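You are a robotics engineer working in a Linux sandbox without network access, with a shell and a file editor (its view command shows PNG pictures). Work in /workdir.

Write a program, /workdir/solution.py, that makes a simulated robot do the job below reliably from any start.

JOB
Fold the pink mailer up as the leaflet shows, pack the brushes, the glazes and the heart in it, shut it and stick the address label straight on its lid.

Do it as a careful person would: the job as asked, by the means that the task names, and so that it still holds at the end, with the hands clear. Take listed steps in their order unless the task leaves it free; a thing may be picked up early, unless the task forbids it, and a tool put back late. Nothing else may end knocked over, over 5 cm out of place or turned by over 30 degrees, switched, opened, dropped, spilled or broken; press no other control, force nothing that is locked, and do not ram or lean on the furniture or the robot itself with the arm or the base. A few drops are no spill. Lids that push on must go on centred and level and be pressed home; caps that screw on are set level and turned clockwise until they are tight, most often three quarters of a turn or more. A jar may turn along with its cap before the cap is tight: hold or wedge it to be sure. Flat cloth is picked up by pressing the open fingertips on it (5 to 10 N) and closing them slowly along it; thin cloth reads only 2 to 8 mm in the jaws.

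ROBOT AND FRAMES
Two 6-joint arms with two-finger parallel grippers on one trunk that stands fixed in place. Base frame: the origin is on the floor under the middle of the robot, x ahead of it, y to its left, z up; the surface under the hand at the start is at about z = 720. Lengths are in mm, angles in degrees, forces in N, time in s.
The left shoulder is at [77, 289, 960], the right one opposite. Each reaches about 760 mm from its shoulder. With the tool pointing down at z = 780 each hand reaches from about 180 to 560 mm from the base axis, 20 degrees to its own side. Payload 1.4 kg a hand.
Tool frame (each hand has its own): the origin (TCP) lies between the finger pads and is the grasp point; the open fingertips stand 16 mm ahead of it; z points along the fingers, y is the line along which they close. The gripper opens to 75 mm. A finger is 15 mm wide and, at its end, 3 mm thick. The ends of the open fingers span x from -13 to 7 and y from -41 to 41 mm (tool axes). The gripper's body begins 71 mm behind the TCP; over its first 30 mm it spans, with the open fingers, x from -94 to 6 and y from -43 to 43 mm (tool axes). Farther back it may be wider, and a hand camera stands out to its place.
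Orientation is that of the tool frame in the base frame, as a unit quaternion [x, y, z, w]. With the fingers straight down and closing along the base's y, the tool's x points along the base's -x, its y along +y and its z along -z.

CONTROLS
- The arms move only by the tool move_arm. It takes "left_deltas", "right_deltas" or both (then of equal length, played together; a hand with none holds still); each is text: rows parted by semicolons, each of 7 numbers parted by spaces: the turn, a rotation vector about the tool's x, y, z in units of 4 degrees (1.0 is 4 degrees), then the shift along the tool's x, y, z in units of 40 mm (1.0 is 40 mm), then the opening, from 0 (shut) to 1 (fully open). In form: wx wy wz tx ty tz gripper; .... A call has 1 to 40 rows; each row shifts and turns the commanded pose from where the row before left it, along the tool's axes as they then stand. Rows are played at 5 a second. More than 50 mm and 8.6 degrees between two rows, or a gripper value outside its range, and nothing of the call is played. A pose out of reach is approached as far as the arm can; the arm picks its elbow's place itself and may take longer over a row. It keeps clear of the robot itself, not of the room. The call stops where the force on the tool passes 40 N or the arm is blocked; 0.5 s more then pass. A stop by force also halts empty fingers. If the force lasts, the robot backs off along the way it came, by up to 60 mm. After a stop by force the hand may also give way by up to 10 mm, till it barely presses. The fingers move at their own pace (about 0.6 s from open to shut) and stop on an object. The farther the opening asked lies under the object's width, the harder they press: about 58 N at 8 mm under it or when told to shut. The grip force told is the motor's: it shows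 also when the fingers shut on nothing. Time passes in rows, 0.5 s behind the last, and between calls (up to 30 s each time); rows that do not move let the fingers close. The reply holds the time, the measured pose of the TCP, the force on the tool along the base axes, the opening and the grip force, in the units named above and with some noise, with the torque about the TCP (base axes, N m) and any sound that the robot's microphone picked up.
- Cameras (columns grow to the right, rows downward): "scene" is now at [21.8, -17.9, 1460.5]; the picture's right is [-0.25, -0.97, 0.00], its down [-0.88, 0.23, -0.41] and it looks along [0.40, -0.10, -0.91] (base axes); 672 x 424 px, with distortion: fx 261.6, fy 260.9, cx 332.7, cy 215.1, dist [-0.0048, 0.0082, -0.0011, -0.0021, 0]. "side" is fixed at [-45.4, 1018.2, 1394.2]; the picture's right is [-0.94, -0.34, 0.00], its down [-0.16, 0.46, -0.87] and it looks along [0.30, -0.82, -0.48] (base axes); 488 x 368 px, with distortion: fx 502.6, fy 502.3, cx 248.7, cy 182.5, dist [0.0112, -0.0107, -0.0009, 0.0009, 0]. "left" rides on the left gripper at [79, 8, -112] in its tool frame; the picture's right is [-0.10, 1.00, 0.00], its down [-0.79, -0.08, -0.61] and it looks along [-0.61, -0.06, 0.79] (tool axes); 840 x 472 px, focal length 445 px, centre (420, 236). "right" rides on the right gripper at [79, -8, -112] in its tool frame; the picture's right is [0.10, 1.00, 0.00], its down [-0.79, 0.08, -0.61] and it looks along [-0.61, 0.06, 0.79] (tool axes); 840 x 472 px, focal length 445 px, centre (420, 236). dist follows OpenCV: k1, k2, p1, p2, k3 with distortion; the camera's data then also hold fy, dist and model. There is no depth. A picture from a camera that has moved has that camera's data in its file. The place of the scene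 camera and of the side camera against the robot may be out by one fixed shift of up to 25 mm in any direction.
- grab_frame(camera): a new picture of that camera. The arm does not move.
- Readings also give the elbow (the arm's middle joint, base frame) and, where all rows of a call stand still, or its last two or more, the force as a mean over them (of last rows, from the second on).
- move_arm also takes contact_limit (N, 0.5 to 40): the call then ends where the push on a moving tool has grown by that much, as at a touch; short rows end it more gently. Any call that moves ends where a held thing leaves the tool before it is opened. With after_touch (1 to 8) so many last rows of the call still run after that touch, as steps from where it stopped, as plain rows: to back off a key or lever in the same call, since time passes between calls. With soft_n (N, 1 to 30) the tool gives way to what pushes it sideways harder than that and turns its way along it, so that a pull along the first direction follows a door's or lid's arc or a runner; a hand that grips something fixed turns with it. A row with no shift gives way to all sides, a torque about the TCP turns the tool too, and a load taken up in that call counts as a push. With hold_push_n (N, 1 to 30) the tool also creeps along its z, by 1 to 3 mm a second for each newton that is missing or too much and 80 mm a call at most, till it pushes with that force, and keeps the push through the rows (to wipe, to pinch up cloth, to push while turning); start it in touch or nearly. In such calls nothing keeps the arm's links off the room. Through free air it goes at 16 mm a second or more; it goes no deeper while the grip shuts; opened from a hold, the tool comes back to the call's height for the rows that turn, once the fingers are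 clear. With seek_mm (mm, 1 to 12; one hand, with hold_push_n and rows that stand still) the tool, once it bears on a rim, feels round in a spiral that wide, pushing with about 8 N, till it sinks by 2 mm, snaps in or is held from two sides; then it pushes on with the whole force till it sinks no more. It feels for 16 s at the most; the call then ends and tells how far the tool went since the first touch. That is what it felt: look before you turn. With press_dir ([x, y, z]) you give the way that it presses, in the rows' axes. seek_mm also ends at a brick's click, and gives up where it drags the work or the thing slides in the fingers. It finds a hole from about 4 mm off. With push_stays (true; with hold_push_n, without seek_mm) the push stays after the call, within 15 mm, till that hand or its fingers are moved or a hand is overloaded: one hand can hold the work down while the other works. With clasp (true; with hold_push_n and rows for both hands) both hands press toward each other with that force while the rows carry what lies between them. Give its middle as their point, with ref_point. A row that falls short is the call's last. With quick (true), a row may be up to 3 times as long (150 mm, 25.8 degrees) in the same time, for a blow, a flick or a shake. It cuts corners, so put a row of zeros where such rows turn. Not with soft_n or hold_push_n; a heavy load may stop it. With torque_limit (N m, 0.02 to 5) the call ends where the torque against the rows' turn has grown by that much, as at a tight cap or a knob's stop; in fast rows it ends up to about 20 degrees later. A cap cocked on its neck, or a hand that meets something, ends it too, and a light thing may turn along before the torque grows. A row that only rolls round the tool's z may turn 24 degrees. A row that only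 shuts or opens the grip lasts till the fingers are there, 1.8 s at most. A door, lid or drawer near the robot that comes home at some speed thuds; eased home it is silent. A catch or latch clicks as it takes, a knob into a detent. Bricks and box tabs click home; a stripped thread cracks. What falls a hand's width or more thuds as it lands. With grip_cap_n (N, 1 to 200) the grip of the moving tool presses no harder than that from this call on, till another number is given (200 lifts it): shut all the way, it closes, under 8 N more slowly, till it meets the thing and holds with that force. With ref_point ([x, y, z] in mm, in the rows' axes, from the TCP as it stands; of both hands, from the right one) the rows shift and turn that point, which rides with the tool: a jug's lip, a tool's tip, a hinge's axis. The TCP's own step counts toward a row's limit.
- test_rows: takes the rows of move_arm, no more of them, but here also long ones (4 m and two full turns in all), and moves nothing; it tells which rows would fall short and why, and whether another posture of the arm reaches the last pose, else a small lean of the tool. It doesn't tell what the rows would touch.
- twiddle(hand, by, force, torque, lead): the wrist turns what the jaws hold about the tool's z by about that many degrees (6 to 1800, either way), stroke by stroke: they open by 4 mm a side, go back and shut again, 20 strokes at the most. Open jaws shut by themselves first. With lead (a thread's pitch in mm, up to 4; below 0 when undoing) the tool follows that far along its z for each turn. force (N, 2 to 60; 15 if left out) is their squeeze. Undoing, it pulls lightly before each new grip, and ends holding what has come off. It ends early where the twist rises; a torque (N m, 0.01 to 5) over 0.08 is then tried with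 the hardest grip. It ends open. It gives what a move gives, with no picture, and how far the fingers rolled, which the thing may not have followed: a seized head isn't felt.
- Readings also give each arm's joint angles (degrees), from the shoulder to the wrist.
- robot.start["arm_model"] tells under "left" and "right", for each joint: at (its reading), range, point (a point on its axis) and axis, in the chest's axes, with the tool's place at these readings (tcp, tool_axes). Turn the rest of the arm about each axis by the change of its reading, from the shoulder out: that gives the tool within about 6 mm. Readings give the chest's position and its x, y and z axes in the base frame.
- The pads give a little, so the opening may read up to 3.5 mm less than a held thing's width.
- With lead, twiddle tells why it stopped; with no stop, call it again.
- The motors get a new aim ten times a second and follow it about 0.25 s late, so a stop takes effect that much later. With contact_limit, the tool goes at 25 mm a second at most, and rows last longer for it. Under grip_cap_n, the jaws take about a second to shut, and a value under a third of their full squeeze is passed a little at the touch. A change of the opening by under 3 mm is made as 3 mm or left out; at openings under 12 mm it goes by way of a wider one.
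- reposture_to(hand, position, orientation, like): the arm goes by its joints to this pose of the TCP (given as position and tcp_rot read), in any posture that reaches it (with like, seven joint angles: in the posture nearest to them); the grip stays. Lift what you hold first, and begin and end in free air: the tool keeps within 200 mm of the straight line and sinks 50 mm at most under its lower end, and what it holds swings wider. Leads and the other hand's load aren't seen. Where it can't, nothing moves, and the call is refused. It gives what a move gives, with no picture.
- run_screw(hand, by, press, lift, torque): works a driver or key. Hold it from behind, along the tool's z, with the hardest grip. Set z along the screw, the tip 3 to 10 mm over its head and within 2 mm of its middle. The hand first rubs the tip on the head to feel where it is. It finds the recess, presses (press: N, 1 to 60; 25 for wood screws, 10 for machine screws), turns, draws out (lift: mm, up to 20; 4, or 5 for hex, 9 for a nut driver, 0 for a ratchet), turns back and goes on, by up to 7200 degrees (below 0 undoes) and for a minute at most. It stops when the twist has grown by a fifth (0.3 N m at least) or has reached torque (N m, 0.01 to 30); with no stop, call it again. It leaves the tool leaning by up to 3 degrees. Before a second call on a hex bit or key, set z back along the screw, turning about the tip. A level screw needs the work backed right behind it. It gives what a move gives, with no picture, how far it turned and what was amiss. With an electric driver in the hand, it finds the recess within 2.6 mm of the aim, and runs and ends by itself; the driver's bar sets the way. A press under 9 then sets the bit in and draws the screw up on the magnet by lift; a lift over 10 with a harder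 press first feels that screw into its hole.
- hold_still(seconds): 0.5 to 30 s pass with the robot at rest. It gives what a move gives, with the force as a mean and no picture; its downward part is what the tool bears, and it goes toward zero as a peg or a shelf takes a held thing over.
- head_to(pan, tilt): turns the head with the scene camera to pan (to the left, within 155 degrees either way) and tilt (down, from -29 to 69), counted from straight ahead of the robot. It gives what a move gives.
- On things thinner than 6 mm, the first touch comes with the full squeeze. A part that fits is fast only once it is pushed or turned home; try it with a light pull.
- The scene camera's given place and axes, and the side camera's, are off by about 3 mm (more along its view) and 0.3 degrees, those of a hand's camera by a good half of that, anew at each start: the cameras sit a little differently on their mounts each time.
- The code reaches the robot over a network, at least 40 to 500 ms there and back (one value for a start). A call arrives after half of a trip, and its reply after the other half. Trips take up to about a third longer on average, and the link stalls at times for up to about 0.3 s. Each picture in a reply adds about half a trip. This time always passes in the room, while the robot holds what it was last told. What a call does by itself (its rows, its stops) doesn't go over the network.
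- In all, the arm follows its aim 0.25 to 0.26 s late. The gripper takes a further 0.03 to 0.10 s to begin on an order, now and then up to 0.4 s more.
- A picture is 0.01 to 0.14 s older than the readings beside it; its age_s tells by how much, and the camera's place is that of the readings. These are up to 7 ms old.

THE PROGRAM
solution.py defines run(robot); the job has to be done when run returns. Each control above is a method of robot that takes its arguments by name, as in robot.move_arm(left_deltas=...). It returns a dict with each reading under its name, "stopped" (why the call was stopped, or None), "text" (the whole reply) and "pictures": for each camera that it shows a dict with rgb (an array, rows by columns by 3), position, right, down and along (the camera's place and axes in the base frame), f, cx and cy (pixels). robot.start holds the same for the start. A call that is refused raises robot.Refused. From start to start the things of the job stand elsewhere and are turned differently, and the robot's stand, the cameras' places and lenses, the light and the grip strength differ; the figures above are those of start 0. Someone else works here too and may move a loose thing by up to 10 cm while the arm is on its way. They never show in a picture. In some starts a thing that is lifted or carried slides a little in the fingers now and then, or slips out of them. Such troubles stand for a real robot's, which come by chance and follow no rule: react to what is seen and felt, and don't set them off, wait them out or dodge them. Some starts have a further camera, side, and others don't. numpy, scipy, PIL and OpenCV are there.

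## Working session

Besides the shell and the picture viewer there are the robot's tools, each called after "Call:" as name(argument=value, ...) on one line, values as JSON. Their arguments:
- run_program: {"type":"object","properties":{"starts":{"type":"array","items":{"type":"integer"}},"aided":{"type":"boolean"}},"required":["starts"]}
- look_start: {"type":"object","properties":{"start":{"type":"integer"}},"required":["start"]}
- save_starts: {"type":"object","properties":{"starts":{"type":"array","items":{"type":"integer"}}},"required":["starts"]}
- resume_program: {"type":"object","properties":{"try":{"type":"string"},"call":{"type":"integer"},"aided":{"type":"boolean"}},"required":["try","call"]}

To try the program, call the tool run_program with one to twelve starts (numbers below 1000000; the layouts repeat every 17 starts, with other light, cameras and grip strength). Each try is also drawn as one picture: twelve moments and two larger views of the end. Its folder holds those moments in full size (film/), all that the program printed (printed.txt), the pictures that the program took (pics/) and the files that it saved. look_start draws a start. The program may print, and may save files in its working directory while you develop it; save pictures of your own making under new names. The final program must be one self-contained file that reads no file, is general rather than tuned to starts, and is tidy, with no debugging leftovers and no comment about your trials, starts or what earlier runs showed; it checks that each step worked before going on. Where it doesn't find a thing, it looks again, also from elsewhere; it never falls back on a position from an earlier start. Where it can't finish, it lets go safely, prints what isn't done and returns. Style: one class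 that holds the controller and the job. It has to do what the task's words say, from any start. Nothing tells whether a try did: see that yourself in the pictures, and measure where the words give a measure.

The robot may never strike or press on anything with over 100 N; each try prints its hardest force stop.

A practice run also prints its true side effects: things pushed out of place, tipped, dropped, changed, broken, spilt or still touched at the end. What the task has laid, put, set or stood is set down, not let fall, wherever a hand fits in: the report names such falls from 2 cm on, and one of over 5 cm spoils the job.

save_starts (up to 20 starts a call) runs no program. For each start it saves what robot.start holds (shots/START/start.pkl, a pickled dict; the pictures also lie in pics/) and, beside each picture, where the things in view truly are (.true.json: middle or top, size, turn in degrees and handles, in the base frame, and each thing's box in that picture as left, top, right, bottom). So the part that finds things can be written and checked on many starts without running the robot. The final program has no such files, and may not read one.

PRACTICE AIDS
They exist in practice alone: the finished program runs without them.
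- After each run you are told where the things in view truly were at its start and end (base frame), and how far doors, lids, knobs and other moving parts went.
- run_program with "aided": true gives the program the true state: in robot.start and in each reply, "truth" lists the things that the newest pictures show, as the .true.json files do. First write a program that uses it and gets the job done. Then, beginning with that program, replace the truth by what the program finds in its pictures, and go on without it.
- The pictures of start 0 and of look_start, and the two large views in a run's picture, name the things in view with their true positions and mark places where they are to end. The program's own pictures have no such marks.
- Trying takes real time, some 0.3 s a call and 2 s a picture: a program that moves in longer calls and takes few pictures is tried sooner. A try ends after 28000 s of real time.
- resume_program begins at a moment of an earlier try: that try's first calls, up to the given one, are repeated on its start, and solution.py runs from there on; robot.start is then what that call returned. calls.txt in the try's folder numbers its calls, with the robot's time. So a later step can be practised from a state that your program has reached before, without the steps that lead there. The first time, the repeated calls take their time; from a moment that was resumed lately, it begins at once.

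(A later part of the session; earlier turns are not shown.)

```bash
cd /workdir; wc -l solution.py dev/c*.py; cat dev/final.py
```

```text
  2558 solution.py
   331 dev/c0_head.py
   136 dev/c1_arm.py
   385 dev/c2_see.py
   134 dev/c3_move.py
   361 dev/c4_plan.py
   620 dev/c5_fold.py
   113 dev/c6_lid.py
   245 dev/c7_pack.py
   163 dev/c8_label.py
   138 dev/c9_job.py
  5184 total
"""builds solution.py without the development lines"""
import glob, re, ast
src = ''.join(open(f).read() for f in sorted(glob.glob('/workdir/dev/c[0-9]_*.py')))
out = []
for line in src.split('\n'):
    m = re.match(r"(\s*)self\.note\('TROUBLE ?(\w*)', (\w+, )?trouble, where\(trouble\)\)$", line)
    if m:
        out.append(m[1] + "print(f'Trying again: {trouble}.')")
    elif not re.match(r'\s*self\.(say|note|mark|tracked|chosen|lab|snap)\(', line):
        out.append(line)
src = '\n'.join(out)
tree = ast.parse(src)
open('/workdir/solution.py', 'w').write(src)
names = {n.name for n in ast.walk(tree) if isinstance(n, ast.FunctionDef)}
attrs = [n.attr for n in ast.walk(tree) if isinstance(n, ast.Attribute)]
loads = [n.id for n in ast.walk(tree) if isinstance(n, ast.Name) and isinstance(n.ctx, ast.Load)]
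print('unused functions', [n for n in names if n not in attrs and n not in loads])
stored = {n.attr for n in ast.walk(tree) if isinstance(n, ast.Attribute) and isinstance(n.ctx, ast.Store)}
print('unknown self.', {n.attr for n in ast.walk(tree) if isinstance(n, ast.Attribute) and isinstance(n.value, ast.Name) and n.value.id == 'self'} - names - stored)
print('unused globals', [t.id for n in tree.body if isinstance(n, ast.Assign) for x in n.targets for t in ast.walk(x) if isinstance(t, ast.Name) and t.id not in loads])
for f in ast.walk(tree):
    if isinstance(f, ast.FunctionDef):
        used = {n.id for n in ast.walk(f) if isinstance(n, ast.Name) and isinstance(n.ctx, ast.Load)}
        un = {n.id for n in ast.walk(f) if isinstance(n, ast.Name) and isinstance(n.ctx, ast.Store)} - used - {'_'}
        un |= {a.arg for a in f.args.args} - used - {'self', '_'}
        if un: print('unused in', f.name, un)
import builtins
known = set(dir(builtins)) | {n.id for n in ast.walk(tree) if isinstance(n, ast.Name) and isinstance(n.ctx, ast.Store)} | names | {a.arg for a in ast.walk(tree) if isinstance(a, ast.arg)} | {n.name for n in ast.walk(tree) if isinstance(n, (ast.ClassDef, ast.ExceptHandler))} | {a.asname or a.name for a in ast.walk(tree) if isinstance(a, ast.alias)}
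print('undefined', set(loads) - known)
print(len(out), 'lines; longer than 125:', sum(len(l) > 125 for l in out), 'longer than 120:', sum(len(l) > 120 for l in out), 'max', max(map(len, out)))
```

```bash
cd /workdir/dev; grep -n "def " c5_fold.py c6_lid.py
```

```text
c5_fold.py:4:    def crease(self, name, folds=None):
c5_fold.py:9:    def straddle(grip, inset, roll, opening):
c5_fold.py:16:    def pry_grip(self, hand, name):
c5_fold.py:26:        def grip(along, lean, flip, roll):
c5_fold.py:29:        def plan(*values):
c5_fold.py:34:        def merit(along, *_):
c5_fold.py:43:    def finger(self, grip, which):
c5_fold.py:48:    def rock(self, grip, inset, rolls, gap, load=1.0, lift=0.0, **options):
c5_fold.py:54:    def land(self, grip, inset, roll, gap):
c5_fold.py:62:    def tip_up(self, grip, roll):
c5_fold.py:80:    def pry(self, grip):
c5_fold.py:92:    def heave(self, grip):
c5_fold.py:111:    def start_fold(self, grip, steep=False):
c5_fold.py:128:    def lift_inner_wall(self, hand):
c5_fold.py:134:    def raise_front(self, hand):
c5_fold.py:141:    def overfold_front(self, hand):
c5_fold.py:145:        def plan(along, lean, flip):
c5_fold.py:175:    def floor_hold(self, hand, states, avoid, span, force=14, opening=60):
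c5_fold.py:177:        def plan(x, y, heading, lean):
c5_fold.py:188:    def wall_hold(self, hand, states, avoid):
c5_fold.py:192:        def plan(along, lean):
c5_fold.py:200:    def hold(self, holder, height=30):
c5_fold.py:211:    def standing(R, point):
c5_fold.py:215:    def let_go(self, hand):
c5_fold.py:220:    def contact(self, name, state, stretch, depth=16, upper=False):
c5_fold.py:228:    def touching(contact, share, R):
c5_fold.py:239:    def steepness(contact, R):
c5_fold.py:244:    def push_path(self, hand, contacts, liked, lean):
c5_fold.py:252:        def turns(twist, more, *tilts):
c5_fold.py:255:        def plan(share, *values):
c5_fold.py:261:        def merit(_, *values):
c5_fold.py:270:    def fold_back_ear(self, hand):
c5_fold.py:302:    def pinch_path(self, hand, name, states, ignore=()):
c5_fold.py:306:        def plan(u, v, angle, flip, askew, tipped):
c5_fold.py:317:    def pads(hand, name):
c5_fold.py:327:    def pinch(self, hand, name, path):
c5_fold.py:337:    def unpinch(self, hand):
c5_fold.py:343:    def swing(self, hand, name, states, rests):
c5_fold.py:369:    def fold_front_ear(self, hand):
c5_fold.py:374:    def handles(self):
c5_fold.py:384:    def drag(self, way, hand, name):
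c5_fold.py:410:    def raise_back(self, hand, peak=88, rest=None):
c5_fold.py:444:    def astride(self, hand, along, height, lean, flip=-1):
c5_fold.py:450:    def roll_plan(self, hand, avoid):
c5_fold.py:468:        def layout(first_along, lean, last_lean, roll, most):
c5_fold.py:485:        def plan(*values):
c5_fold.py:499:    def roll(self, hand):
c5_fold.py:546:    def withdraw(self, hand):
c5_fold.py:567:    def slide_down(self, hand):
c5_fold.py:594:    def seat(self, hand):
c6_lid.py:4:    def fold_wing(self, hand):
c6_lid.py:12:        def plan(height, lean, askew):
c6_lid.py:42:    def fold_flap(self, hand):
c6_lid.py:46:    def shut_lid(self, hand):
c6_lid.py:50:        def heading(angle):
c6_lid.py:53:        def spots(rise, bend):
c6_lid.py:71:        def plan(across, outward):
c6_lid.py:103:    def check_lid(self, hand):
```

```bash
cd /workdir/dev; sed -n 315,620p c5_fold.py
```

```text
    @staticmethod
    def pads(hand, name):
        """The ranges of place and direction, in the flat blank, in which the fingers can take a panel."""
        s = SIDE.get(name.split()[0], SIDE[hand])
        across, along, heading = {
            'back ear': ((133, 136, 139), (88, 96, 103), np.multiply((-30, 15, 70), s) + 90 + 90 * s),
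            'front ear': ((130, 136, 140), (-108, -104, -100), (40, 90, 140)),
            'front': ((25, 45, 55), (-114, -110, -106), (50, 90, 130)),
            'flap': ((-20, 35, 58), (276, 282, 286), (-125, -90, -55))}[name.split(maxsplit=1)[-1]]
        return np.sort(np.multiply(across, s)), along, np.sort(heading)

    def pinch(self, hand, name, path):
        """Takes a panel between the fingers, from the first pose of a path on."""
        self.move(hand, path[1], step=8)
        self.move(hand, path[2], opening=10, ramp=True, step=4, swing=6)
        self.settle(hand, tries=1)
        self.move(hand, opening=0)
        self.say('pinched', hand)
        if not 0.6 < self.arms[hand].opening < 6:
            raise Failed(f'the fingers missed the {name}')

    def unpinch(self, hand):
        self.move(hand, opening=24, push=[0, 0, 0], firm=False)
        for way in (self.arms[hand].goal @ pose([0, 0, -45]), pose([0, 0, 45]) @ self.arms[hand].goal):
            with suppress(Failed):
                return self.move(hand, way, step=10, firm=False)

    def swing(self, hand, name, states, rests):
        """Bends a front ear or the flap far round by its faces, and back to about where it will rest."""
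        path = self.pinch_path(hand, name, states, ['front'] * ('ear' in name))
        avoid = self.occupied(hand, path, PINCH)
        if name == 'flap':
            holder = self.wall_hold(OTHER[hand], states[::3], avoid)
        else:
            holder = self.floor_hold(OTHER[hand], states[::2], avoid, (0, 90, 160))
        yield
        path = self.approach(hand, path, PINCH)
        self.hold(holder)
        self.unfinished.add(name)
        self.pinch(hand, name, path)
        for state, T in zip(states[1:], path[3:]):
            self.move(hand, T, step=8, swing=6, firm=name in self.unfinished)
            self.bent(name, state[name])
            self.say('swing %d' % state[name], hand)
            if state[name] == max(other[name] for other in states):
                self.take(self.robot.hold_still(seconds=4 if name == 'flap' else 25))
                self.unfinished.discard(name)
        self.unpinch(hand)
        self.expect(rests, 5)
        self.rest(hand)
        self.let_go(holder.hand)
        self.watch(name)

    def fold_front_ear(self, hand):
        name, front = hand + ' front ear', self.angles()['front']
        angles = [a for a in (35, 70, 100, 130) if a > self.angles()[name] - 25]
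        return self.swing(hand, name, [{name: a, 'front': max(front, 86)} for a in (*angles, 162, 125, 94)], {name: 94})

    def handles(self):
        """The hands, and the standing panels, by which the mailer can be dragged."""
        folds = self.angles()
        if self.carrier:
            return [(self.carrier, None)]
        if max(folds['left outer'], folds['right outer']) > 80:
            return [(hand, 'front') for hand in HANDS if folds['lid'] < 30]
        return [(hand, side + ' back ear') for hand, side in (('right', 'right'), ('left', 'left'), ('right', 'left'), ('left', 'right'))
                if folds[side + ' back ear'] > 70]

    def drag(self, way, hand, name):
        """Slides the mailer along a way by a standing panel or, without one, by what the hand holds already."""
        arm, boxes = self.arms[hand], [self.box(place) for place in way]
        if name:
            path = self.pinch_path(hand, name, [{'box': box} for box in boxes])
        else:
            path = [box @ inverse(boxes[0]) @ arm.goal for box in boxes[:1] * 2 + boxes]
            self.choose(hand, lambda _: path[3:], [(0, 0, 0)], [dict(opening=CARD, ignore=PANELS)] * 3)
        yield
        push = arm.push
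        if name:
            path = self.approach(hand, path, PINCH)
            self.pinch(hand, name, path)
        self.move(hand, push=[0, 0, 0])
        self.move(hand, *path[3:], step=10, swing=3)
        self.settle(hand)
        self.x[BOX] += way[-1] - way[0]
        self.say('dragged', hand)
        if name:
            self.unpinch(hand)
            self.rest(hand)
        else:
            self.move(hand, push=push)
        self.loosen(4, 2)
        self.watch()

    def raise_back(self, hand, peak=88, rest=None):
        """Raises the back wall by one of its ears, lets it back to where it would rest, and keeps hold of that ear.

        At the most the wall goes a little short of upright, so that a side wall can pass in front of the lid's wing.
        """
        name, begun = hand + ' back ear', self.angles()['back']
        angles = [*np.linspace(begun, peak, 5), *[rest] * bool(rest)]
        path = self.pinch_path(hand, name, [{'back': angle, name: 92} for angle in angles])
        holder = self.floor_hold(OTHER[hand], [{}, {'back': 45}, {'back': 90}],
                                 self.occupied(hand, path + [self.arms[hand].goal], PINCH), (110, 150, 165), 10)
        yield self.occupied(hand, path[-1:], CARD)
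        pinned, self.carrier = self.carrier, None
        if pinned:
            self.hold(holder)
            self.unpinch(hand)
            self.expect({'back': 26, name: 93}, 4)
        elif begun > 15:
            self.hold(holder, 75)       # the lid's weight may have tipped the floor up
            self.loosen(10, 4)
            self.refit(self.shot('scene'), ['back'])
        path = self.approach(hand, path, PINCH)
        if not pinned and begun <= 15:
            self.hold(holder)
        self.pinch(hand, name, path)
        self.bent('back', 45)
        self.move(hand, *path[3:7], push=[0, 0, -2], step=6)
        self.say('raised', hand)
        if rest:
            self.move(hand, path[5], path[7], step=6)
        self.expect({'back': rest or peak - 4, name: 92}, 3)
        self.carrier, self.arms[hand].retreat = hand, [] if rest else path[5:2:-1]
        self.let_go(holder.hand)
        self.watch('back')

    def astride(self, hand, along, height, lean, flip=-1):
        """The pose with one finger on each side of a rolled side wall, leaning toward the front."""
        s = SIDE[hand]
        R = ry(s * lean) @ DOWN @ rz(180 * (s * flip < 0))
        return self.crease(hand + ' outer') @ pose([-s * along, -3.5, height], R) @ pose([-1.5, 0, -TIP])

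    def roll_plan(self, hand, avoid):
        """One finger curls a side wall over its ears; the other one then backs the outer wall.

        A wall that is curled already is stood up by the backing finger. Returns poses, openings and pushes.
        """
        outer, top, inner = WALL[hand][:3]
        frame, s, begun = self.crease(outer), SIDE[hand], [self.angles()[name] for name in (outer, top, inner)]
        curl, curled = np.maximum(CURL[:, :3], begun), sum(begun) > 115
        if curled:
            curl[:5, 0] = np.linspace(begun[0] - 4, 85, 5)
        states = [{outer: a, top: b, inner: c, 'back': 86} for a, b, c in curl]
        contacts = [self.contact(inner, state, [(229.3 * s, 50 * s), (229.3 * s, -50 * s)]) for state in states]
        spots = [apply(inverse(frame), c.ends.mean(0) - (61 - reach) * c.out) for c, reach in zip(contacts, CURL[:, 3])]
        pushes = [c.way * across - c.out * along for c, (across, along) in zip(contacts, CURL[:, 5:])]
        pushes[0] = frame[:3, :3] @ [0, -1.5, -1.5]
        if curled:
            pushes[:5] = [-frame[:3, 1]] * 5

        def layout(first_along, lean, last_lean, roll, most):
            for k, (_, y, z) in enumerate(spots):
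                wall = CARD / 2 + 38 / np.tan(np.radians(max(curl[k][0], 1)))
                tilt = min(most, np.degrees(np.arctan2(max(z - 42, 0), wall - y)))
                gap = min(75, (wall - y) / np.cos(np.radians(tilt)))
                if k < 5:
                    tilt = tilt if curled else np.interp(k, (0, 3), (roll, most))
                    gap = 72 if curled else gap if k == 4 else CURL[k, 4]
                R = rx(-tilt) @ ry(s * np.interp(k, (0, 5), (lean, last_lean))) @ DOWN @ rz(180 * (s > 0))
                along, across = -s * np.interp(k, (0, 4), (first_along, 26)), rx(-tilt)[:, 1] * gap
                tip = pose([along, y, z], R) @ pose([-1.5, 0, -TIP])
                if curled and k < 5:
                    tip = pose(rx(curl[k][0]) @ [along, 40, -CARD / 2] - across, R) @ pose([-1.5, 0, -TIP])
                elif k < 3:
                    tip = inverse(frame) @ self.touching(contacts[k], 0.5 + along / 100, frame[:3, :3] @ R)
                yield frame @ pose(across / 2) @ tip, gap

        def plan(*values):
            poses = [T for T, _ in layout(*values)]
            if not curled:
                poses[0] = pose([0, 0, TABLE - apply(poses[0], SHUT_TIP)[:, 2].min()]) @ poses[0]
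            near = pose(frame[:3, :3] @ ([0, 8, 0] if curled else [0, 17, 3])) @ poses[0]
            return [near @ pose([0, 0, -35]), near, *poses, self.astride(hand, 28, 10, 47)]

        gaps = np.where(curled & (np.arange(9) < 5), 72, CURL[:, 4])
        stages = [dict(opening=gaps[k], touch='card' if k else 'all', folds=states[k], ignore=WALL[hand]) for k in (0, 0, *range(9))]
        stages.append(dict(opening=13, touch='card', folds=states[-1], ignore=[*WALL[hand], 'front']))
        ranges = [(-10, 20, 30), (-30, 10, 45), (15, 38, 48), (15, 45, 52), (50, 58, 62)]
        values = self.choose(hand, plan, ranges, stages, avoid=avoid)
        return plan(*values), [gap for _, gap in layout(*values)], pushes, states

    def roll(self, hand):
        """Rolls a side wall over its ears till its tabs click, while the other hand holds the back wall up or the floor down."""
        other, first = OTHER[hand], len(self.unrolled()) == 2
        raising = self.raise_back(other) if first else iter([None])
        planned, gaps, pushes, states = self.roll_plan(hand, next(raising))
        holder = None if first else self.floor_hold(other, states[::6], self.occupied(hand, planned, 50), (20, 50, 70), 16, 30)
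        yield
        next(raising, None)
        path, self.clicks = self.approach(hand, planned, gaps[0]), 0
        if holder:
            self.hold(holder)
        self.move(hand, path[1], step=6)
        self.settle(hand, tries=2)
        self.move(hand, pose([0, 0, -3]) @ path[1], push=pushes[0] * [0, 0, 1])
        if pushes[0][2] < -1:       # the fingertip has felt the table, and would stick to it
            path[2], pushes[0] = pose([0, 0, np.clip(self.miss(hand)[2], -1.5, 5) + 2]) @ path[2], pushes[0] * [1, 1, 0]
            self.move(hand, pose([0, 0, 2]) @ path[1], push=[0, 0, 0])
        for k, (gap, push) in enumerate(zip(gaps, pushes)):
            self.move(hand, path[2 + k], opening=gap * (k < 8), ramp=True, push=push, step=7, firm=False)
            self.say('roll %d' % k, hand)
            if k < 5 and np.linalg.norm(self.miss(hand)) > 20:
                break
            if k == 3:
                self.expect({name: states[k][name] for name in WALL[hand][:3]}, 10)
                if self.refit(self.shot('scene'), []):
                    path = self.shifted(planned)
                self.say('refit')
            if first and k == 6:
                crease = self.crease('back')
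                self.move(other, crease @ pose(R=rx(8)) @ inverse(crease) @ self.arms[other].goal, step=3)
                self.say('upright', other)
        self.take(self.robot.hold_still(seconds=0.5))
        self.say('squeezed', hand)
        if 4 < self.arms[hand].opening < 22:
            self.seat(hand)
        if not self.clicks:
            self.expect({hand + ' outer': 45, hand + ' top': 40, hand + ' inner': 65}, 10)
            raise Failed(f'the tabs of the {hand} wall do not click')
        self.seated.add(hand)
        self.expect({name: 90 for name in WALL[hand]}, 1.5)
        self.expect({'front': 87, 'back': 87}, 1.5)
        self.arms[other].retreat = []
        self.withdraw(hand)
        if holder:
            self.let_go(other)
        self.recover()

    def withdraw(self, hand):
        """Takes a hand off whatever it holds or presses, and away. What it carries is put back first."""
        arm = self.arms[hand]
        if arm.retreat:
            self.move(hand, *arm.retreat, push=[0, 0, 0], step=6, firm=False)
            self.expect({'back': 40}, 5)
        if len(arm.cargo) and arm.opening > 15:
            with suppress(Failed):
                self.go(hand, arm.source)
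            depth = apply(arm.goal, [0, 0, TIP])[2] - TABLE
            self.move(hand, pose([0, 0, -depth]) @ arm.goal, step=5, firm=False, contact_limit=8)
        self.move(hand, opening=min(75, arm.opening + 22), push=[0, 0, 0], firm=False, grip_cap_n=200)
        arm.bearing, arm.cargo, arm.retreat = FINGERTIP, NO_CARGO, []
        self.carrier = None if self.carrier == hand else self.carrier
        ways = [pose([0, 0, up]) @ arm.goal @ pose([0, 0, -back])
                for back, up in ((0, 0), (55, 0), (45, 30), (20, 55), (0, 70), (90, 0), (70, 50), (30, 90), (0, 120))]
        q, margin = self.true_joints(hand, np.array(ways))
        room = np.minimum(self.clearance(hand, q, arm.grip * 75), margin / 3)
        self.move(hand, ways[np.minimum(room, 1.5).argmax()], step=10, firm=False)
        self.rest(hand)

    def slide_down(self, hand):
        """Works the fingers down over a rolled wall, till the body of the hand lies on its ridge.

        While the tabs drag on the floor the wall is a wedge. It is not forced, but squeezed narrower where the fingers stop.
        """
        arm = self.arms[hand]
        if arm.opening > 12.5:      # the tabs have met the floor too early: the working finger drags the inner wall up
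            shear = about(apply(arm.goal, [1.5, 0, TIP]), turn(-20 * self.crease(hand + ' outer')[:3, 0]))
            self.move(hand, shear @ arm.goal, push=[0, 0, 0], swing=3, firm=False)
            self.say('sheared', hand)
        height = 24
        for _ in range(5):
            self.move(hand, opening=max(arm.opening + 8, 18), push=[0, 0, 0], firm=False)
            self.move(hand, self.astride(hand, 26, height, 46), push=[0, 0, -4], step=4, swing=2, firm=False)
            self.say('mid', hand)
            if height > 10 and self.miss(hand)[2] < 3:
                height = 10
                self.move(hand, self.astride(hand, 28, height, 47), step=3, firm=False)
                self.say('deep', hand)
            reached = height + self.miss(hand)[2]
            if reached < 19:
                break
            self.move(hand, self.astride(hand, 26, reached, 46), push=[0, 0, 0], step=5, firm=False)
            self.move(hand, opening=0, firm=False)
            self.say('narrowed', hand)
            height = max(reached - 13, 10)

    def seat(self, hand):
        """Presses the ridge of a rolled wall with the body of the hand, till the tabs click.

        The tops of the ears lock under the ridge by friction, so the hand works them down by swaying from side to side.
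        """
        arm, after = self.arms[hand], 5
        self.slide_down(hand)
        self.move(hand, opening=0, firm=False)
        self.say('narrowed', hand)
        self.move(hand, opening=15, firm=False)
        arm.bearing = np.array([6, 0, -55.0])
        self.move(hand, push=[0, 0, -14], firm=False)
        self.say('pressed', hand)
        for stroke in range(40):
            if stroke % 8 == 0 and self.clicks < 2:
                down = arm.push[2] - np.clip(22 + stroke / 5 - arm.force[2], -5, 7)
                self.move(hand, opening=13, push=[0, 0, down], firm=False)
                self.move(hand, opening=0, grip_cap_n=200, firm=False)
                self.say('knead', hand)
            sway = self.box()[:3, 0] * 10 * (-1) ** stroke
            self.move(hand, push=sway + [0, 0, min(arm.push[2], -10)], grip_cap_n=10, firm=False)
            self.say('sway', hand)
            after -= self.clicks > 1
            if after == 0:
                break
        self.move(hand, opening=13, push=arm.push * [0, 0, 1], grip_cap_n=200, firm=False)
        self.say('seated', hand)
```

```bash
cd /workdir/dev; cat c6_lid.py; cat c9_job.py
```

```text
    # ------------------------------------------------------------ the lid

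    def fold_wing(self, hand):
        """One finger curls a wing forward; the other one then backs the lid, and the two overfold the crease."""
        s, name = SIDE[hand], hand + ' wing'
        frame = self.crease(name) @ pose(R=rz(90 * s))      # x to the right, y up the lid, z toward the tray
        # The wing's angle, the front fingertip's place outside the crease and before the lid, the opening.
        curl = [(0, 36, -14, 20), (10, 36, 12, 30), (35, 30, 34, 45), (60, 19, 42, 55), (90, 0, 40, 52),
                (112, -15, 32, 42), (132, -26, 25, 30), (155, -31, 14.5, 17)]

        def plan(height, lean, askew):
            R = rx(-90) @ rz(90 - 90 * s + s * askew) @ ry(lean) @ DOWN
            poses = [frame @ pose([s * out, 122 + height, ahead], R) @ pose([-7, s * gap / 2, -TIP])
                     for _, out, ahead, gap in curl]
            return [pose(frame[:3, :3] @ [s * 30, 30, -5]) @ poses[0], *poses, pose(frame[:3, :3] @ [s * 50, 20, 0]) @ poses[3]]

        stages = [dict(opening=gap, touch='card', folds={name: angle}, ignore=[name, 'lid'])
                  for angle, _, _, gap in (curl[0], *curl, curl[3])]
        path = plan(*self.choose(hand, plan, [(58, 64, 72), (42, 55, 70), (-4, 2, 18)], stages))
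        hold = OTHER[hand], [{}, {name: 90}, {name: 150}], self.occupied(hand, path, 50)
        holder = self.wall_hold(*hold) if self.stowed else self.floor_hold(*hold, (-10, 25, 60), 19, 30)
        yield
        path = self.approach(hand, path, curl[0][3])
        self.hold(holder)
        for T, (angle, _, _, gap) in zip(path[1:], curl):
            self.move(hand, T, opening=gap, ramp=True, push=frame[:3, 0] * -s * 1.5 * (angle > 50), step=7, firm=False)
            if angle in (0, 155):
                self.settle(hand, within=2, tries=1)
            self.say('wing %d' % angle, hand)
        self.take(self.robot.hold_still(seconds=8))
        self.unfinished.discard(name)
        self.say('held', hand)
        for k in (6, 5, 4):
            self.move(hand, path[1 + k], opening=curl[k][3], ramp=True, push=[0, 0, 0], step=10, firm=False)
        self.move(hand, path[-1], step=12)
        self.expect({name: 88}, 10)
        self.rest(hand)
        self.let_go(holder.hand)
        self.watch(name)

    def fold_flap(self, hand):
        states = ((20, 0), (50, -16), (75, -32), (100, -48), (122, -60), (148, -72), (118, -55), (85, -38))
        return self.swing(hand, 'flap', [{'flap': flap, 'lid': lid} for flap, lid in states], {'flap': 81, 'lid': -32})

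    def shut_lid(self, hand):
        """Takes lid and flap between the jaws, bends the flap in past the front wall and presses the lid home."""
        s, open_at = SIDE[hand], 90 - self.angles()['lid']

        def heading(angle):
            return np.array([0, -np.cos(np.radians(angle)), np.sin(np.radians(angle))])

        def spots(rise, bend):
            """The crease of the flap, and where the fingertips bear on the lid and on the flap."""
            edge = np.array([0, 59, 64.25]) + 114.5 * heading(rise)
            return (edge, edge - (27 if rise < 40 else 22) * heading(rise) + CARD / 2 * heading(rise + 90),
                    edge + 32 * heading(rise - bend) + CARD / 2 * heading(rise - bend + 90))

        steps = []      # the rear fingertip's place, the hand's lean toward the front, the opening, the creases
        for rise, behind in ((open_at, 12), ((open_at + 82) / 2, 2), (82, 1)) if open_at > 75 else ():
            steps.append((spots(rise, 80)[0] + 22 * heading(-100) + [0, behind, 0], 8, 75, rise, 80))
        steps += [(spots(rise, 80)[1], lean, 75, rise, 80) for rise, lean in ((64, -2), (50, -6), (38, 0))
                  if rise < max(open_at + 8, 40)]
        for rise, bend in ((38, 88), (38, 101), (37, 113), (36, 124), (28, 123), (22, 118), (18, 114)):
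            _, rear, front = spots(rise, bend)
            lean = np.degrees(np.arctan2(*(rear - front)[:0:-1]))
            steps.append((rear, lean, np.linalg.norm(rear - front), rise, bend))
        steps += [(spots(rise, 90)[1], lean, gap, rise, 98)
                  for rise, lean, gap in ((16, 18, 50), (14, 4, 62), (8, 2, 64), (1, 2, 64))]

        def plan(across, outward):
            poses = [self.box() @ pose(rear + [s * across, 0, 0], rx(lean) @ ry(s * outward) @ rz(90 + 90 * s) @ DOWN)
                     @ pose([-1.5, s * gap / 2, -TIP]) for rear, lean, gap, _, _ in steps]
            return [poses[0] @ pose([0, 0, -70]), *poses]

        stages = [dict(opening=gap, touch='card', folds={'lid': 90 - rise, 'flap': bend}, ignore=['lid', 'flap'])
                  for _, _, gap, rise, bend in (steps[0], *steps)]
        path = plan(*self.choose(hand, plan, [(10, 30, 45), (0, 20, 35)], stages))
        holder = self.wall_hold(OTHER[hand], [stage['folds'] for stage in stages[1::3]], self.occupied(hand, path[::2], 75))
        if self.handles():
            self.label_plan('right')    # the mailer cannot be slid once it is shut
        yield
        path = self.approach(hand, path, 75)
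        self.hold(holder)
        for k, (_, _, gap, rise, bend) in enumerate(steps, 1):
            push = heading(rise - 90) * np.interp(rise, (50, 110), (2.5, 0)) + heading(rise - bend - 90) * (bend - 80) / 16 * (rise > 17)
            self.move(hand, path[k], opening=gap, ramp=True, step=7, firm=False, push=self.box()[:3, :3] @ push)
            if rise == open_at or 17 < rise < 40:
                self.settle(hand, within=2, tries=2)
            self.say('shut %d %d' % (rise, bend), hand)
            if bend == 80 and np.linalg.norm(self.miss(hand)) > 19:
                self.move(hand, *path[k - 1::-1], push=[0, 0, 0], firm=False)
                self.unfinished |= {side + ' wing' for side in HANDS}
                raise Failed('a wing catches on its wall')
        self.move(hand, push=[0, 0, -12])
        self.say('pressed', hand)
        self.move(hand, push=[0, 0, 0])
        self.move(hand, pose([0, 0, 55]) @ self.arms[hand].goal, step=10)
        self.expect(SHUT, 3)
        self.let_go(holder.hand)
        self.check_lid(hand)

    def check_lid(self, hand):
        """Sees from the side how far the lid is down."""
        self.rest(hand)
        for hand in (hand, OTHER[hand]):
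            with suppress(Failed):
                cam = self.look(hand, apply(self.box(), [0, 0, 70]), self.box()[:3, :3] @ [-SIDE[hand], 0, -0.6], (200, 240, 330))
                self.rest(hand)
                if self.refit(cam, ['lid', 'flap']):
                    self.say('lid checked')
                    return
        self.watch('lid')

    # ------------------------------------------------------------ the job

    def recover(self, *creases):
        """Takes both hands away and sees how the mailer and these creases stand."""
        for hand in sorted(HANDS, key=lambda hand: hand == self.carrier):
            self.withdraw(hand)
        self.loosen(10, 5)
        self.watch(*creases)

    def until_done(self, what, todo, make_step, wish, creases=(), tries=6):
        """Repeats a step until `todo` no longer names any hands that it is left to."""
        for _ in range(tries):
            if not todo():
                break
            try:
                self.perform(make_step, todo(), wish)
            except Failed as trouble:
                self.note('TROUBLE', what, trouble, where(trouble))
                self.recover(*creases)
            self.say('STEP ' + what)
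        if todo():
            raise Failed(what + ' did not work')
        self.mark(what.replace(' ', '_'))

    def bend(self, panel, least, make_step, wish, tries=6):
        """Repeats a step until a panel in the middle, or the two of its kind, stay bent by this much."""
        creases = {hand: panel if panel in PANELS else f'{hand} {panel}' for hand in HANDS}
        self.until_done(f'bending the {panel} by {least} degrees',
                        lambda: [hand for hand, name in creases.items() if self.angles()[name] < least or name in self.unfinished],
                        make_step, wish, sorted(set(creases.values())), tries)

    def unrolled(self):
        return [hand for hand in HANDS if hand not in self.seated]

    def fold_walls(self):
        """Rolls both side walls; one hand holds the mailer while the other one works."""
        for _ in range(8):
            todo = self.unrolled()
            if not todo:
                break
            try:
                if len(todo) == 1:
                    self.perform(self.roll, todo, 'second wall')
                elif self.angles()['back'] < 20 and not self.carrier:
                    self.perform(lambda hand: self.raise_back(hand, 64, 30), HANDS, 'back')
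                else:
                    self.perform(self.roll, [OTHER[self.carrier]] if self.carrier else todo, 'first wall')
            except Failed as trouble:
                self.note('TROUBLE walls', trouble, where(trouble))
                x, P, raised = self.x.copy(), self.P.copy(), self.angles()['back'] > 15
                self.recover(*['back'] * (len(todo) == 2), *[f'{hand} {part}' for hand in todo for part in ('outer', 'inner')])
                if raised and self.angles()['back'] < 15:
                    self.x, self.P = x, P       # the blank has tipped onto its lid
                    self.expect({'back': 26}, 4)
            self.say('STEP roll')
            self.mark('wall%d' % len(self.unrolled()))
        if self.unrolled():
            raise Failed('rolling the side walls did not work')
        self.mark('tray')

    def fold(self):
        self.bend('back ear', 80, self.fold_back_ear, 'back ear')
        self.bend('front', 38, self.raise_front, 'front')
        self.bend('front', 66, self.overfold_front, 'overfold')
        self.bend('front ear', 80, self.fold_front_ear, 'front ear')
        self.bend('inner', 9, self.lift_inner_wall, 'side')
        self.fold_walls()
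        self.fold_lid()

    def fold_lid(self):
        self.bend('wing', 80, self.fold_wing, 'lid')
        self.bend('flap', 68, self.fold_flap, 'lid')

    def hands_for(self, name):
        hand = 'left' if self.place_of(name)[1, 3] > -60 else 'right'
        return [hand, OTHER[hand]] if name in self.stowed else [hand]

    def stow(self, name):
        """Brings a thing into the tray and into its row. After a trouble it is sought; after a fall it is set down anew."""
        self.leeway, self.fallen, lost = 0.0, False, False
        for _ in range(12):
            try:
                if lost:
                    self.find(self.hands_for(name)[0], name)
                fallen, self.fallen, lost = self.fallen, False, False
                if not fallen and self.lies_behind(name, GOODS[name].line - self.leeway):
                    break
                straight = self.lies_behind(name, -36) and abs(self.stowed[name][0, 0]) > 0.85
                step = self.nudge_back if straight and name != 'heart' and not fallen else self.pack
                self.rest(OTHER[self.hands_for(name)[0]])
                self.perform(lambda hand: step(hand, name), self.hands_for(name), 'lid')
            except Failed as trouble:
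                self.note('TROUBLE', name, trouble, where(trouble))
                self.recover()
                lost = True
            self.say('STEP ' + name)
        if name not in self.stowed:
            raise Failed(f'packing the {name} did not work')
        self.mark('packed_' + name)

    def fill(self):
        for name in GOODS:
            self.stow(name)
        self.rest(*HANDS)

    def shut(self):
        for _ in range(5):
            with suppress(Failed):
                if self.angles()['lid'] < 30:
                    self.fold_lid()
                return self.bend('lid', 80, self.shut_lid, 'lid', tries=1)
        raise Failed('the lid does not stay shut')

    def label(self):
        self.until_done('laying the label', lambda: [] if self.label_laid else ['right'], self.stick_label, 'lid', tries=5)
        self.until_done('pressing the label on', lambda: [] if self.label_off else HANDS, self.press_label, 'lid', tries=2)
        if self.label_off[0] > 10 or self.label_off[1] > 5:
            print('The label is stuck %.0f mm and %.0f degrees off its place.' % self.label_off)

    def work(self):
        steps = [('find the things', self.survey), ('fold the mailer', self.fold), ('pack the goods', self.fill),
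                 ('shut the lid', self.shut), ('stick the label on', self.label)]
        try:
            while steps:
                steps[0][1]()
                steps.pop(0)
        except (Failed, self.robot.Refused) as trouble:
            print(f'Stopped: {trouble}. Not done:', ', '.join(name for name, _ in steps))
            for hand in HANDS:
                with suppress(Failed, self.robot.Refused):
                    self.withdraw(hand)
        else:
            print('The mailer is folded, packed, shut and labelled.')


def run(robot):
    Packer(robot).work()
```

```bash
cd /workdir/dev; cat c8_label.py; awk 'length>120{print FILENAME": "FNR": "length}' ../solution.py | wc -l
```

```text
    # ------------------------------------------------------------ the label
    # Its frame: origin in the middle of its face, Y from the barcode end, which overhangs the feeder, to the other one.

    @staticmethod
    def on_label(T, tip, heading, pitch, flip, opening=0.0):
        """The pose with the lower fingertip at a place in the label's frame, pointing along the label and down."""
        R = rx(-pitch) @ rz(heading) @ rx(-90)
        return T @ pose(tip + R @ [0, -opening / 2, 0], R @ rz(180 * (flip > 0))) @ pose([-1.5, 0, -TIP])

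    def spot_label(self, hand):
        """Measures where the label lies on its feeder, with a hand's camera."""
        for reach, far in ((25, (130, 170, 260)), (130, (220, 280, 330)), (130, (150, 200, 330))):
            cam = self.look_down(hand, self.places['label'][:3, 3], far)
            score, T = self.locate(cam, 'label', self.places['label'], reach, 12 if reach < 100 else 48, DARK)
            self.note('label', '%.2f' % score, difference(T, self.places['label'])[[0, 1, 5]])
            if score > 0.65:
                self.keep('label', T)
                self.keep('feeder', T)
                if reach < 100 or far[1] < 250:
                    return
        raise Failed('the label is not to be seen')

    def scoop_plan(self, hand, heading, pitch, flip):
        """The lower finger goes under the label's free end and bends it up; then the upper one closes on it."""
        flat, steep = (rx(-angle) @ rz(heading)[:, 1] for angle in (0, pitch))
        wide, under = np.interp(pitch, (35, 70), (30, 50)), NIP - 11 * flat + 11 * steep
        under[2] = min(under[2], -9)
        behind = under - np.interp(pitch, (35, 70), (14, 8)) * flat
        tips = [(behind - 38 * steep, wide), (behind, wide), (under, wide), (NIP, wide), (NIP, 0)]
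        return [(self.on_label(self.places['label'], tip, heading, pitch, flip, gap), gap) for tip, gap in tips]

    def lay_plan(self, heading, pitch, flip, nip=NIP):
        """The far end of the label comes down first; then the rest is rolled down toward the fingers."""
        place, poses = self.box() @ LABEL, []
        for chord, lift in ((pitch + 3, 25), (pitch + 3, 6), (pitch, 0), (0.7 * pitch, 0), (0.4 * pitch, 0), (9, 0)):
            length = (39 - nip[1]) * (1 - np.radians(pitch - chord) ** 2 / 10)
            tip = np.array([nip[0], 41, lift]) + rx(-chord) @ [0, -length, 0]
            poses.append(self.on_label(place, tip, heading, pitch, flip))
        away = [pose(place[:3, :3] @ rz(heading) @ [0, -back, back / 5]) @ poses[-1] for back in (14, 35)]
        return [*poses, *away, pose([0, 0, 30]) @ away[-1]]

    def label_plan(self, hand):
        """How one hand takes the label and lays it, and how the other one pins its far end."""
        def plan(heading, flip, steep, pitch):
            return [T for T, _ in self.scoop_plan(hand, heading, steep, flip)] + self.lay_plan(heading, pitch, flip)

        stages = [dict(opening=45)] + [dict(opening=gap, touch='card', ignore=['label']) for gap in (45, 45, 45, 0)]
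        stages = [dict(stage, folds=SHUT) for stage in stages + [dict(opening=10, touch='card')] * 9]
        ranges = [(-25, 0, 25), (-1, 0, 1), (30, 35, 84), (36, 40, 64)]
        heading, flip, steep, pitch = self.choose(hand, plan, ranges, stages, jumps=(0, 1, 2, 3, *range(5, 13)))
        place = self.box() @ LABEL

        def pin(twist, forward, leftward):
            T = self.standing(place[:3, :3] @ tilted(forward, leftward, twist), apply(place, [0, 26, 0]))
            return [pose([0, 0, 30]) @ T, T]

        ranges = [(-180, 90, 180), (-45, -SIDE[hand] * 25, 45), (-45, -10, 30)]
        values = self.choose(OTHER[hand], pin, ranges, [dict(opening=0, touch='card', folds=SHUT)] * 2,
                             avoid=self.occupied(hand, self.lay_plan(heading, pitch, flip)[5::3], 14))
        self.note('label plan', [heading, flip, steep, pitch], values)
        return heading, flip, steep, pitch, SimpleNamespace(hand=OTHER[hand], pose=pin(*values)[1], opening=0, force=8)

    def take_label(self, hand, heading, flip, steep):
        """Pinches the overhanging end of the label and lifts it off the feeder."""
        path = self.scoop_plan(hand, heading, steep, flip)
        self.go(hand, *path[0])
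        for k, (T, gap) in enumerate(path[1:]):
            self.move(hand, T, opening=gap, ramp=True, step=3, grip_cap_n=200, firm=gap > 0)
            if k == 0:
                self.settle(hand)
            self.lab('scoop %d' % k, hand)
        self.move(hand)
        self.move(hand, pose([0, 0, 70]) @ T, step=4)
        self.lab('lifted', hand)
        if self.locate(self.shot(hand), 'label', self.places['label'], 12, 12, DARK)[0] > 0.55:
            raise Failed('the label has stayed on its feeder')
        del self.things['label']
        self.arms[hand].cargo = np.array([(x, 0, z, 8) for x in (-18, 18) for z in (35, 55, 75)], float)

    def label_in_jaws(self, hand, heading, flip):
        """The true heading and place of the fingertips on the label, as the other hand's camera sees them."""
        for way in ([0, -0.2, -1], [0.3 * SIDE[hand], -0.2, -1]):
            with suppress(Failed):
                cam = self.look(OTHER[hand], apply(self.tool(hand), [0, 0, 45]), self.box()[:3, :3] @ way, (170, 200, 300))
                self.track(cam)
                held = self.tool(hand) @ inverse(self.on_label(np.eye(4), NIP, heading, 0, flip))
                score, T = max((self.locate(cam, 'label', held @ about(NIP, rx(-sag)), 15, 24, PINK)
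                                for sag in range(-4, 13, 4)), key=lambda found: found[0])
                T = inverse(T) @ self.tool(hand)
                self.note('in jaws', '%.2f' % score, np.degrees(np.arctan2(-T[0, 2], T[1, 2])) - heading, apply(T, [1.5, 0, TIP]), T[2, 2])
                if score > 0.55:
                    return np.degrees(np.arctan2(-T[0, 2], T[1, 2])), apply(T, [1.5, 0, TIP])
        return heading, NIP

    def lay_label(self, hand, heading, flip, pitch, holder):
        """Lays the label on the lid, and draws the finger off its glue while the other hand pins it."""
        for _ in range(3):
            self.go(hand, self.lay_plan(heading, pitch, flip)[0])
            self.loosen(1, 0.4)
            if self.track(self.shot(hand)):
                break
            self.loosen(10, 5)
            self.watch()
        heading, nip = self.label_in_jaws(hand, heading, flip)
        path = self.lay_plan(heading, pitch, flip, nip)
        self.move(hand, path[1], step=6)
        self.settle(hand, within=0.6)
        self.lab('near', hand)
        self.arms[hand].cargo, self.label_laid = NO_CARGO, True
        self.move(hand, *path[2:6], step=4, firm=False)
        self.lab('down', hand)
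        with suppress(Failed):
            self.hold(holder)
        self.move(hand, opening=14, firm=False)
        self.move(hand, *path[6:8], step=3, firm=False)
        self.move(hand, path[8], step=10, firm=False)
        self.lab('off', hand)
        self.let_go(holder.hand)
        self.rest(hand)

    def stick_label(self, hand):
        """Takes the label from its feeder and lays it on the lid."""
        self.label_plan(hand)
        yield
        self.spot_label(hand)
        self.planned = self.box()
        heading, flip, steep, pitch, holder = self.label_plan(hand)
        self.take_label(hand, heading, flip, steep)
        self.lay_label(hand, heading, flip, pitch, holder)

    def label_on_lid(self, hand):
        """The label's pose in the mailer's frame, as a hand's camera sees it from above."""
        cam = self.look(hand, apply(self.box(), [0, 0, 66]), self.box()[:3, :3] @ [-0.3 * SIDE[hand], 0.1, -1], (180, 220, 300))
        self.refit(cam, ())
        score, T = self.locate(cam, 'label', self.box() @ LABEL, 45, 30, PINK)
        self.note('label on lid', '%.2f' % score, difference(T, self.box() @ LABEL)[[0, 1, 5]])
        if score < 0.5:
            raise Failed('the label is not to be seen on the lid')
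        return inverse(self.box()) @ T

    def press_label(self, hand):
        """Dabs the label down all over with the open fingertips, and sees how far it is off its place."""
        def dabs(place):
            def plan(twist, forward):
                R = place[:3, :3] @ rz(90 if twist > 0 else -90) @ ry(forward) @ DOWN
                return [self.standing(R, apply(place, [0, y, 0])) for y in np.linspace(31, -31, 6)]

            return plan(*self.choose(hand, plan, [(-1, 0, 1), (-40, 0, 40)], [dict(opening=26, touch='card')] * 6))

        dabs(self.box() @ LABEL)
        yield
        place = self.label_on_lid(hand)
        path = dabs(self.box() @ place)
        self.go(hand, pose([0, 0, 30]) @ path[0], 26)
        for T in path:
            self.move(hand, pose([0, 0, 7]) @ T, step=8)
            self.move(hand, T, push=[0, 0, -8], step=3)
            self.move(hand, pose([0, 0, 7]) @ T, push=[0, 0, 0], step=3)
        self.move(hand, pose([0, 0, 40]) @ path[-1], step=10)
        error = difference(self.label_on_lid(hand), LABEL)
        self.rest(hand)
        self.label_off = np.hypot(*error[:2]), abs(error[5])
59
```

```bash
cd /workdir/dev; grep -nE '^.{126,}$' c[0-9]_*.py | grep -vE 'self\.(say|note|mark|tracked|chosen|lab|snap)\(' | cut -c1-175; cat ed.py
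```

```text
c2_see.py:260:                yield apply(self.place_of(other), [(*corner, 0) for corner in oblong(GOODS[other].length, GOODS[other].width)])
c2_see.py:372:        """Looks in a picture for one of the goods, within a reach of a centre or of where it was. Returns whether it is there."""
c3_move.py:38:        count = max(max(len(qs), int(np.linalg.norm(pushes[hand] - self.arms[hand].push) / 3.5)) for hand, qs in aims.items())
c3_move.py:45:                SimpleNamespace(command=self.command_for(hand, q, push) if k else arm.command, aim=q, push=push, grip=opening)
c3_move.py:53:                rows[hand] += [SimpleNamespace(**{**vars(way[k + 1]), 'command': blend(way[k].command, way[k + 1].command, share)})
c4_plan.py:178:            return [pose(point, rz(heading) @ tilted(lean, 0, 0) @ rz(roll)) @ pose([0, 0, -far], ry(25)) @ pose([-79, 0, 112])]
c4_plan.py:209:        """Seeks the mailer anew, at any turn and with any angle of its large panels. Returns whether the best fit will do."""
c5_fold.py:27:            return SimpleNamespace(hand=hand, name=name, frame=frame, width=width, along=along, lean=lean, flip=flip, roll=roll)
c5_fold.py:148:            return [frame @ pose([0, 0, 60]) @ aside, frame @ aside, *[frame @ pose(R=rx(a)) @ T for a in (0, 24, 49, 24, -10)]]
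c5_fold.py:196:        stages = [dict(opening=0, touch='card')] + [dict(opening=0, touch='card', folds=s, ignore=WALL[hand]) for s in states]
c5_fold.py:267:        stages = [dict(opening=0, touch='card', folds=c.state, ignore=[c.name]) for c in (*contacts[:1] * 2, *contacts, *contacts[-1:] * 2)]
c5_fold.py:381:        return [(hand, side + ' back ear') for hand, side in (('right', 'right'), ('left', 'left'), ('right', 'left'), ('left', 'right'))
c5_fold.py:493:        stages = [dict(opening=gaps[k], touch='card' if k else 'all', folds=states[k], ignore=WALL[hand]) for k in (0, 0, *range(9))]
c5_fold.py:500:        """Rolls a side wall over its ears till its tabs click, while the other hand holds the back wall up or the floor down."""
c5_fold.py:504:        holder = None if first else self.floor_hold(other, states[::6], self.occupied(hand, planned, 50), (20, 50, 70), 16, 30)
c6_lid.py:16:            return [pose(frame[:3, :3] @ [s * 30, 30, -5]) @ poses[0], *poses, pose(frame[:3, :3] @ [s * 50, 20, 0]) @ poses[3]]
c6_lid.py:86:            push = heading(rise - 90) * np.interp(rise, (50, 110), (2.5, 0)) + heading(rise - bend - 90) * (bend - 80) / 16 * (rise > 17)
c6_lid.py:108:                cam = self.look(hand, apply(self.box(), [0, 0, 70]), self.box()[:3, :3] @ [-SIDE[hand], 0, -0.6], (200, 240, 330))
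c8_label.py:134:        cam = self.look(hand, apply(self.box(), [0, 0, 66]), self.box()[:3, :3] @ [-0.3 * SIDE[hand], 0.1, -1], (180, 220, 300))
c9_job.py:30:                        lambda: [hand for hand, name in creases.items() if self.angles()[name] < least or name in self.unfinished],
c9_job.py:52:                self.recover(*['back'] * (len(todo) == 2), *[f'{hand} {part}' for hand in todo for part in ('outer', 'inner')])
def sub(f,a,b,n=1):
    f='/workdir/dev/'+f; s=open(f).read(); assert a in s,(f,a); s=s.replace(a,b) if n==0 else s.replace(a,b,n); open(f,'w').write(s)
def rep(f,a,b,new):
    """replace from marker a up to (not including) marker b"""
    f='/workdir/dev/'+f; s=open(f).read(); i=s.index(a); k=s.index(b,i) if b else len(s); open(f,'w').write(s[:i]+new+s[k:])
```

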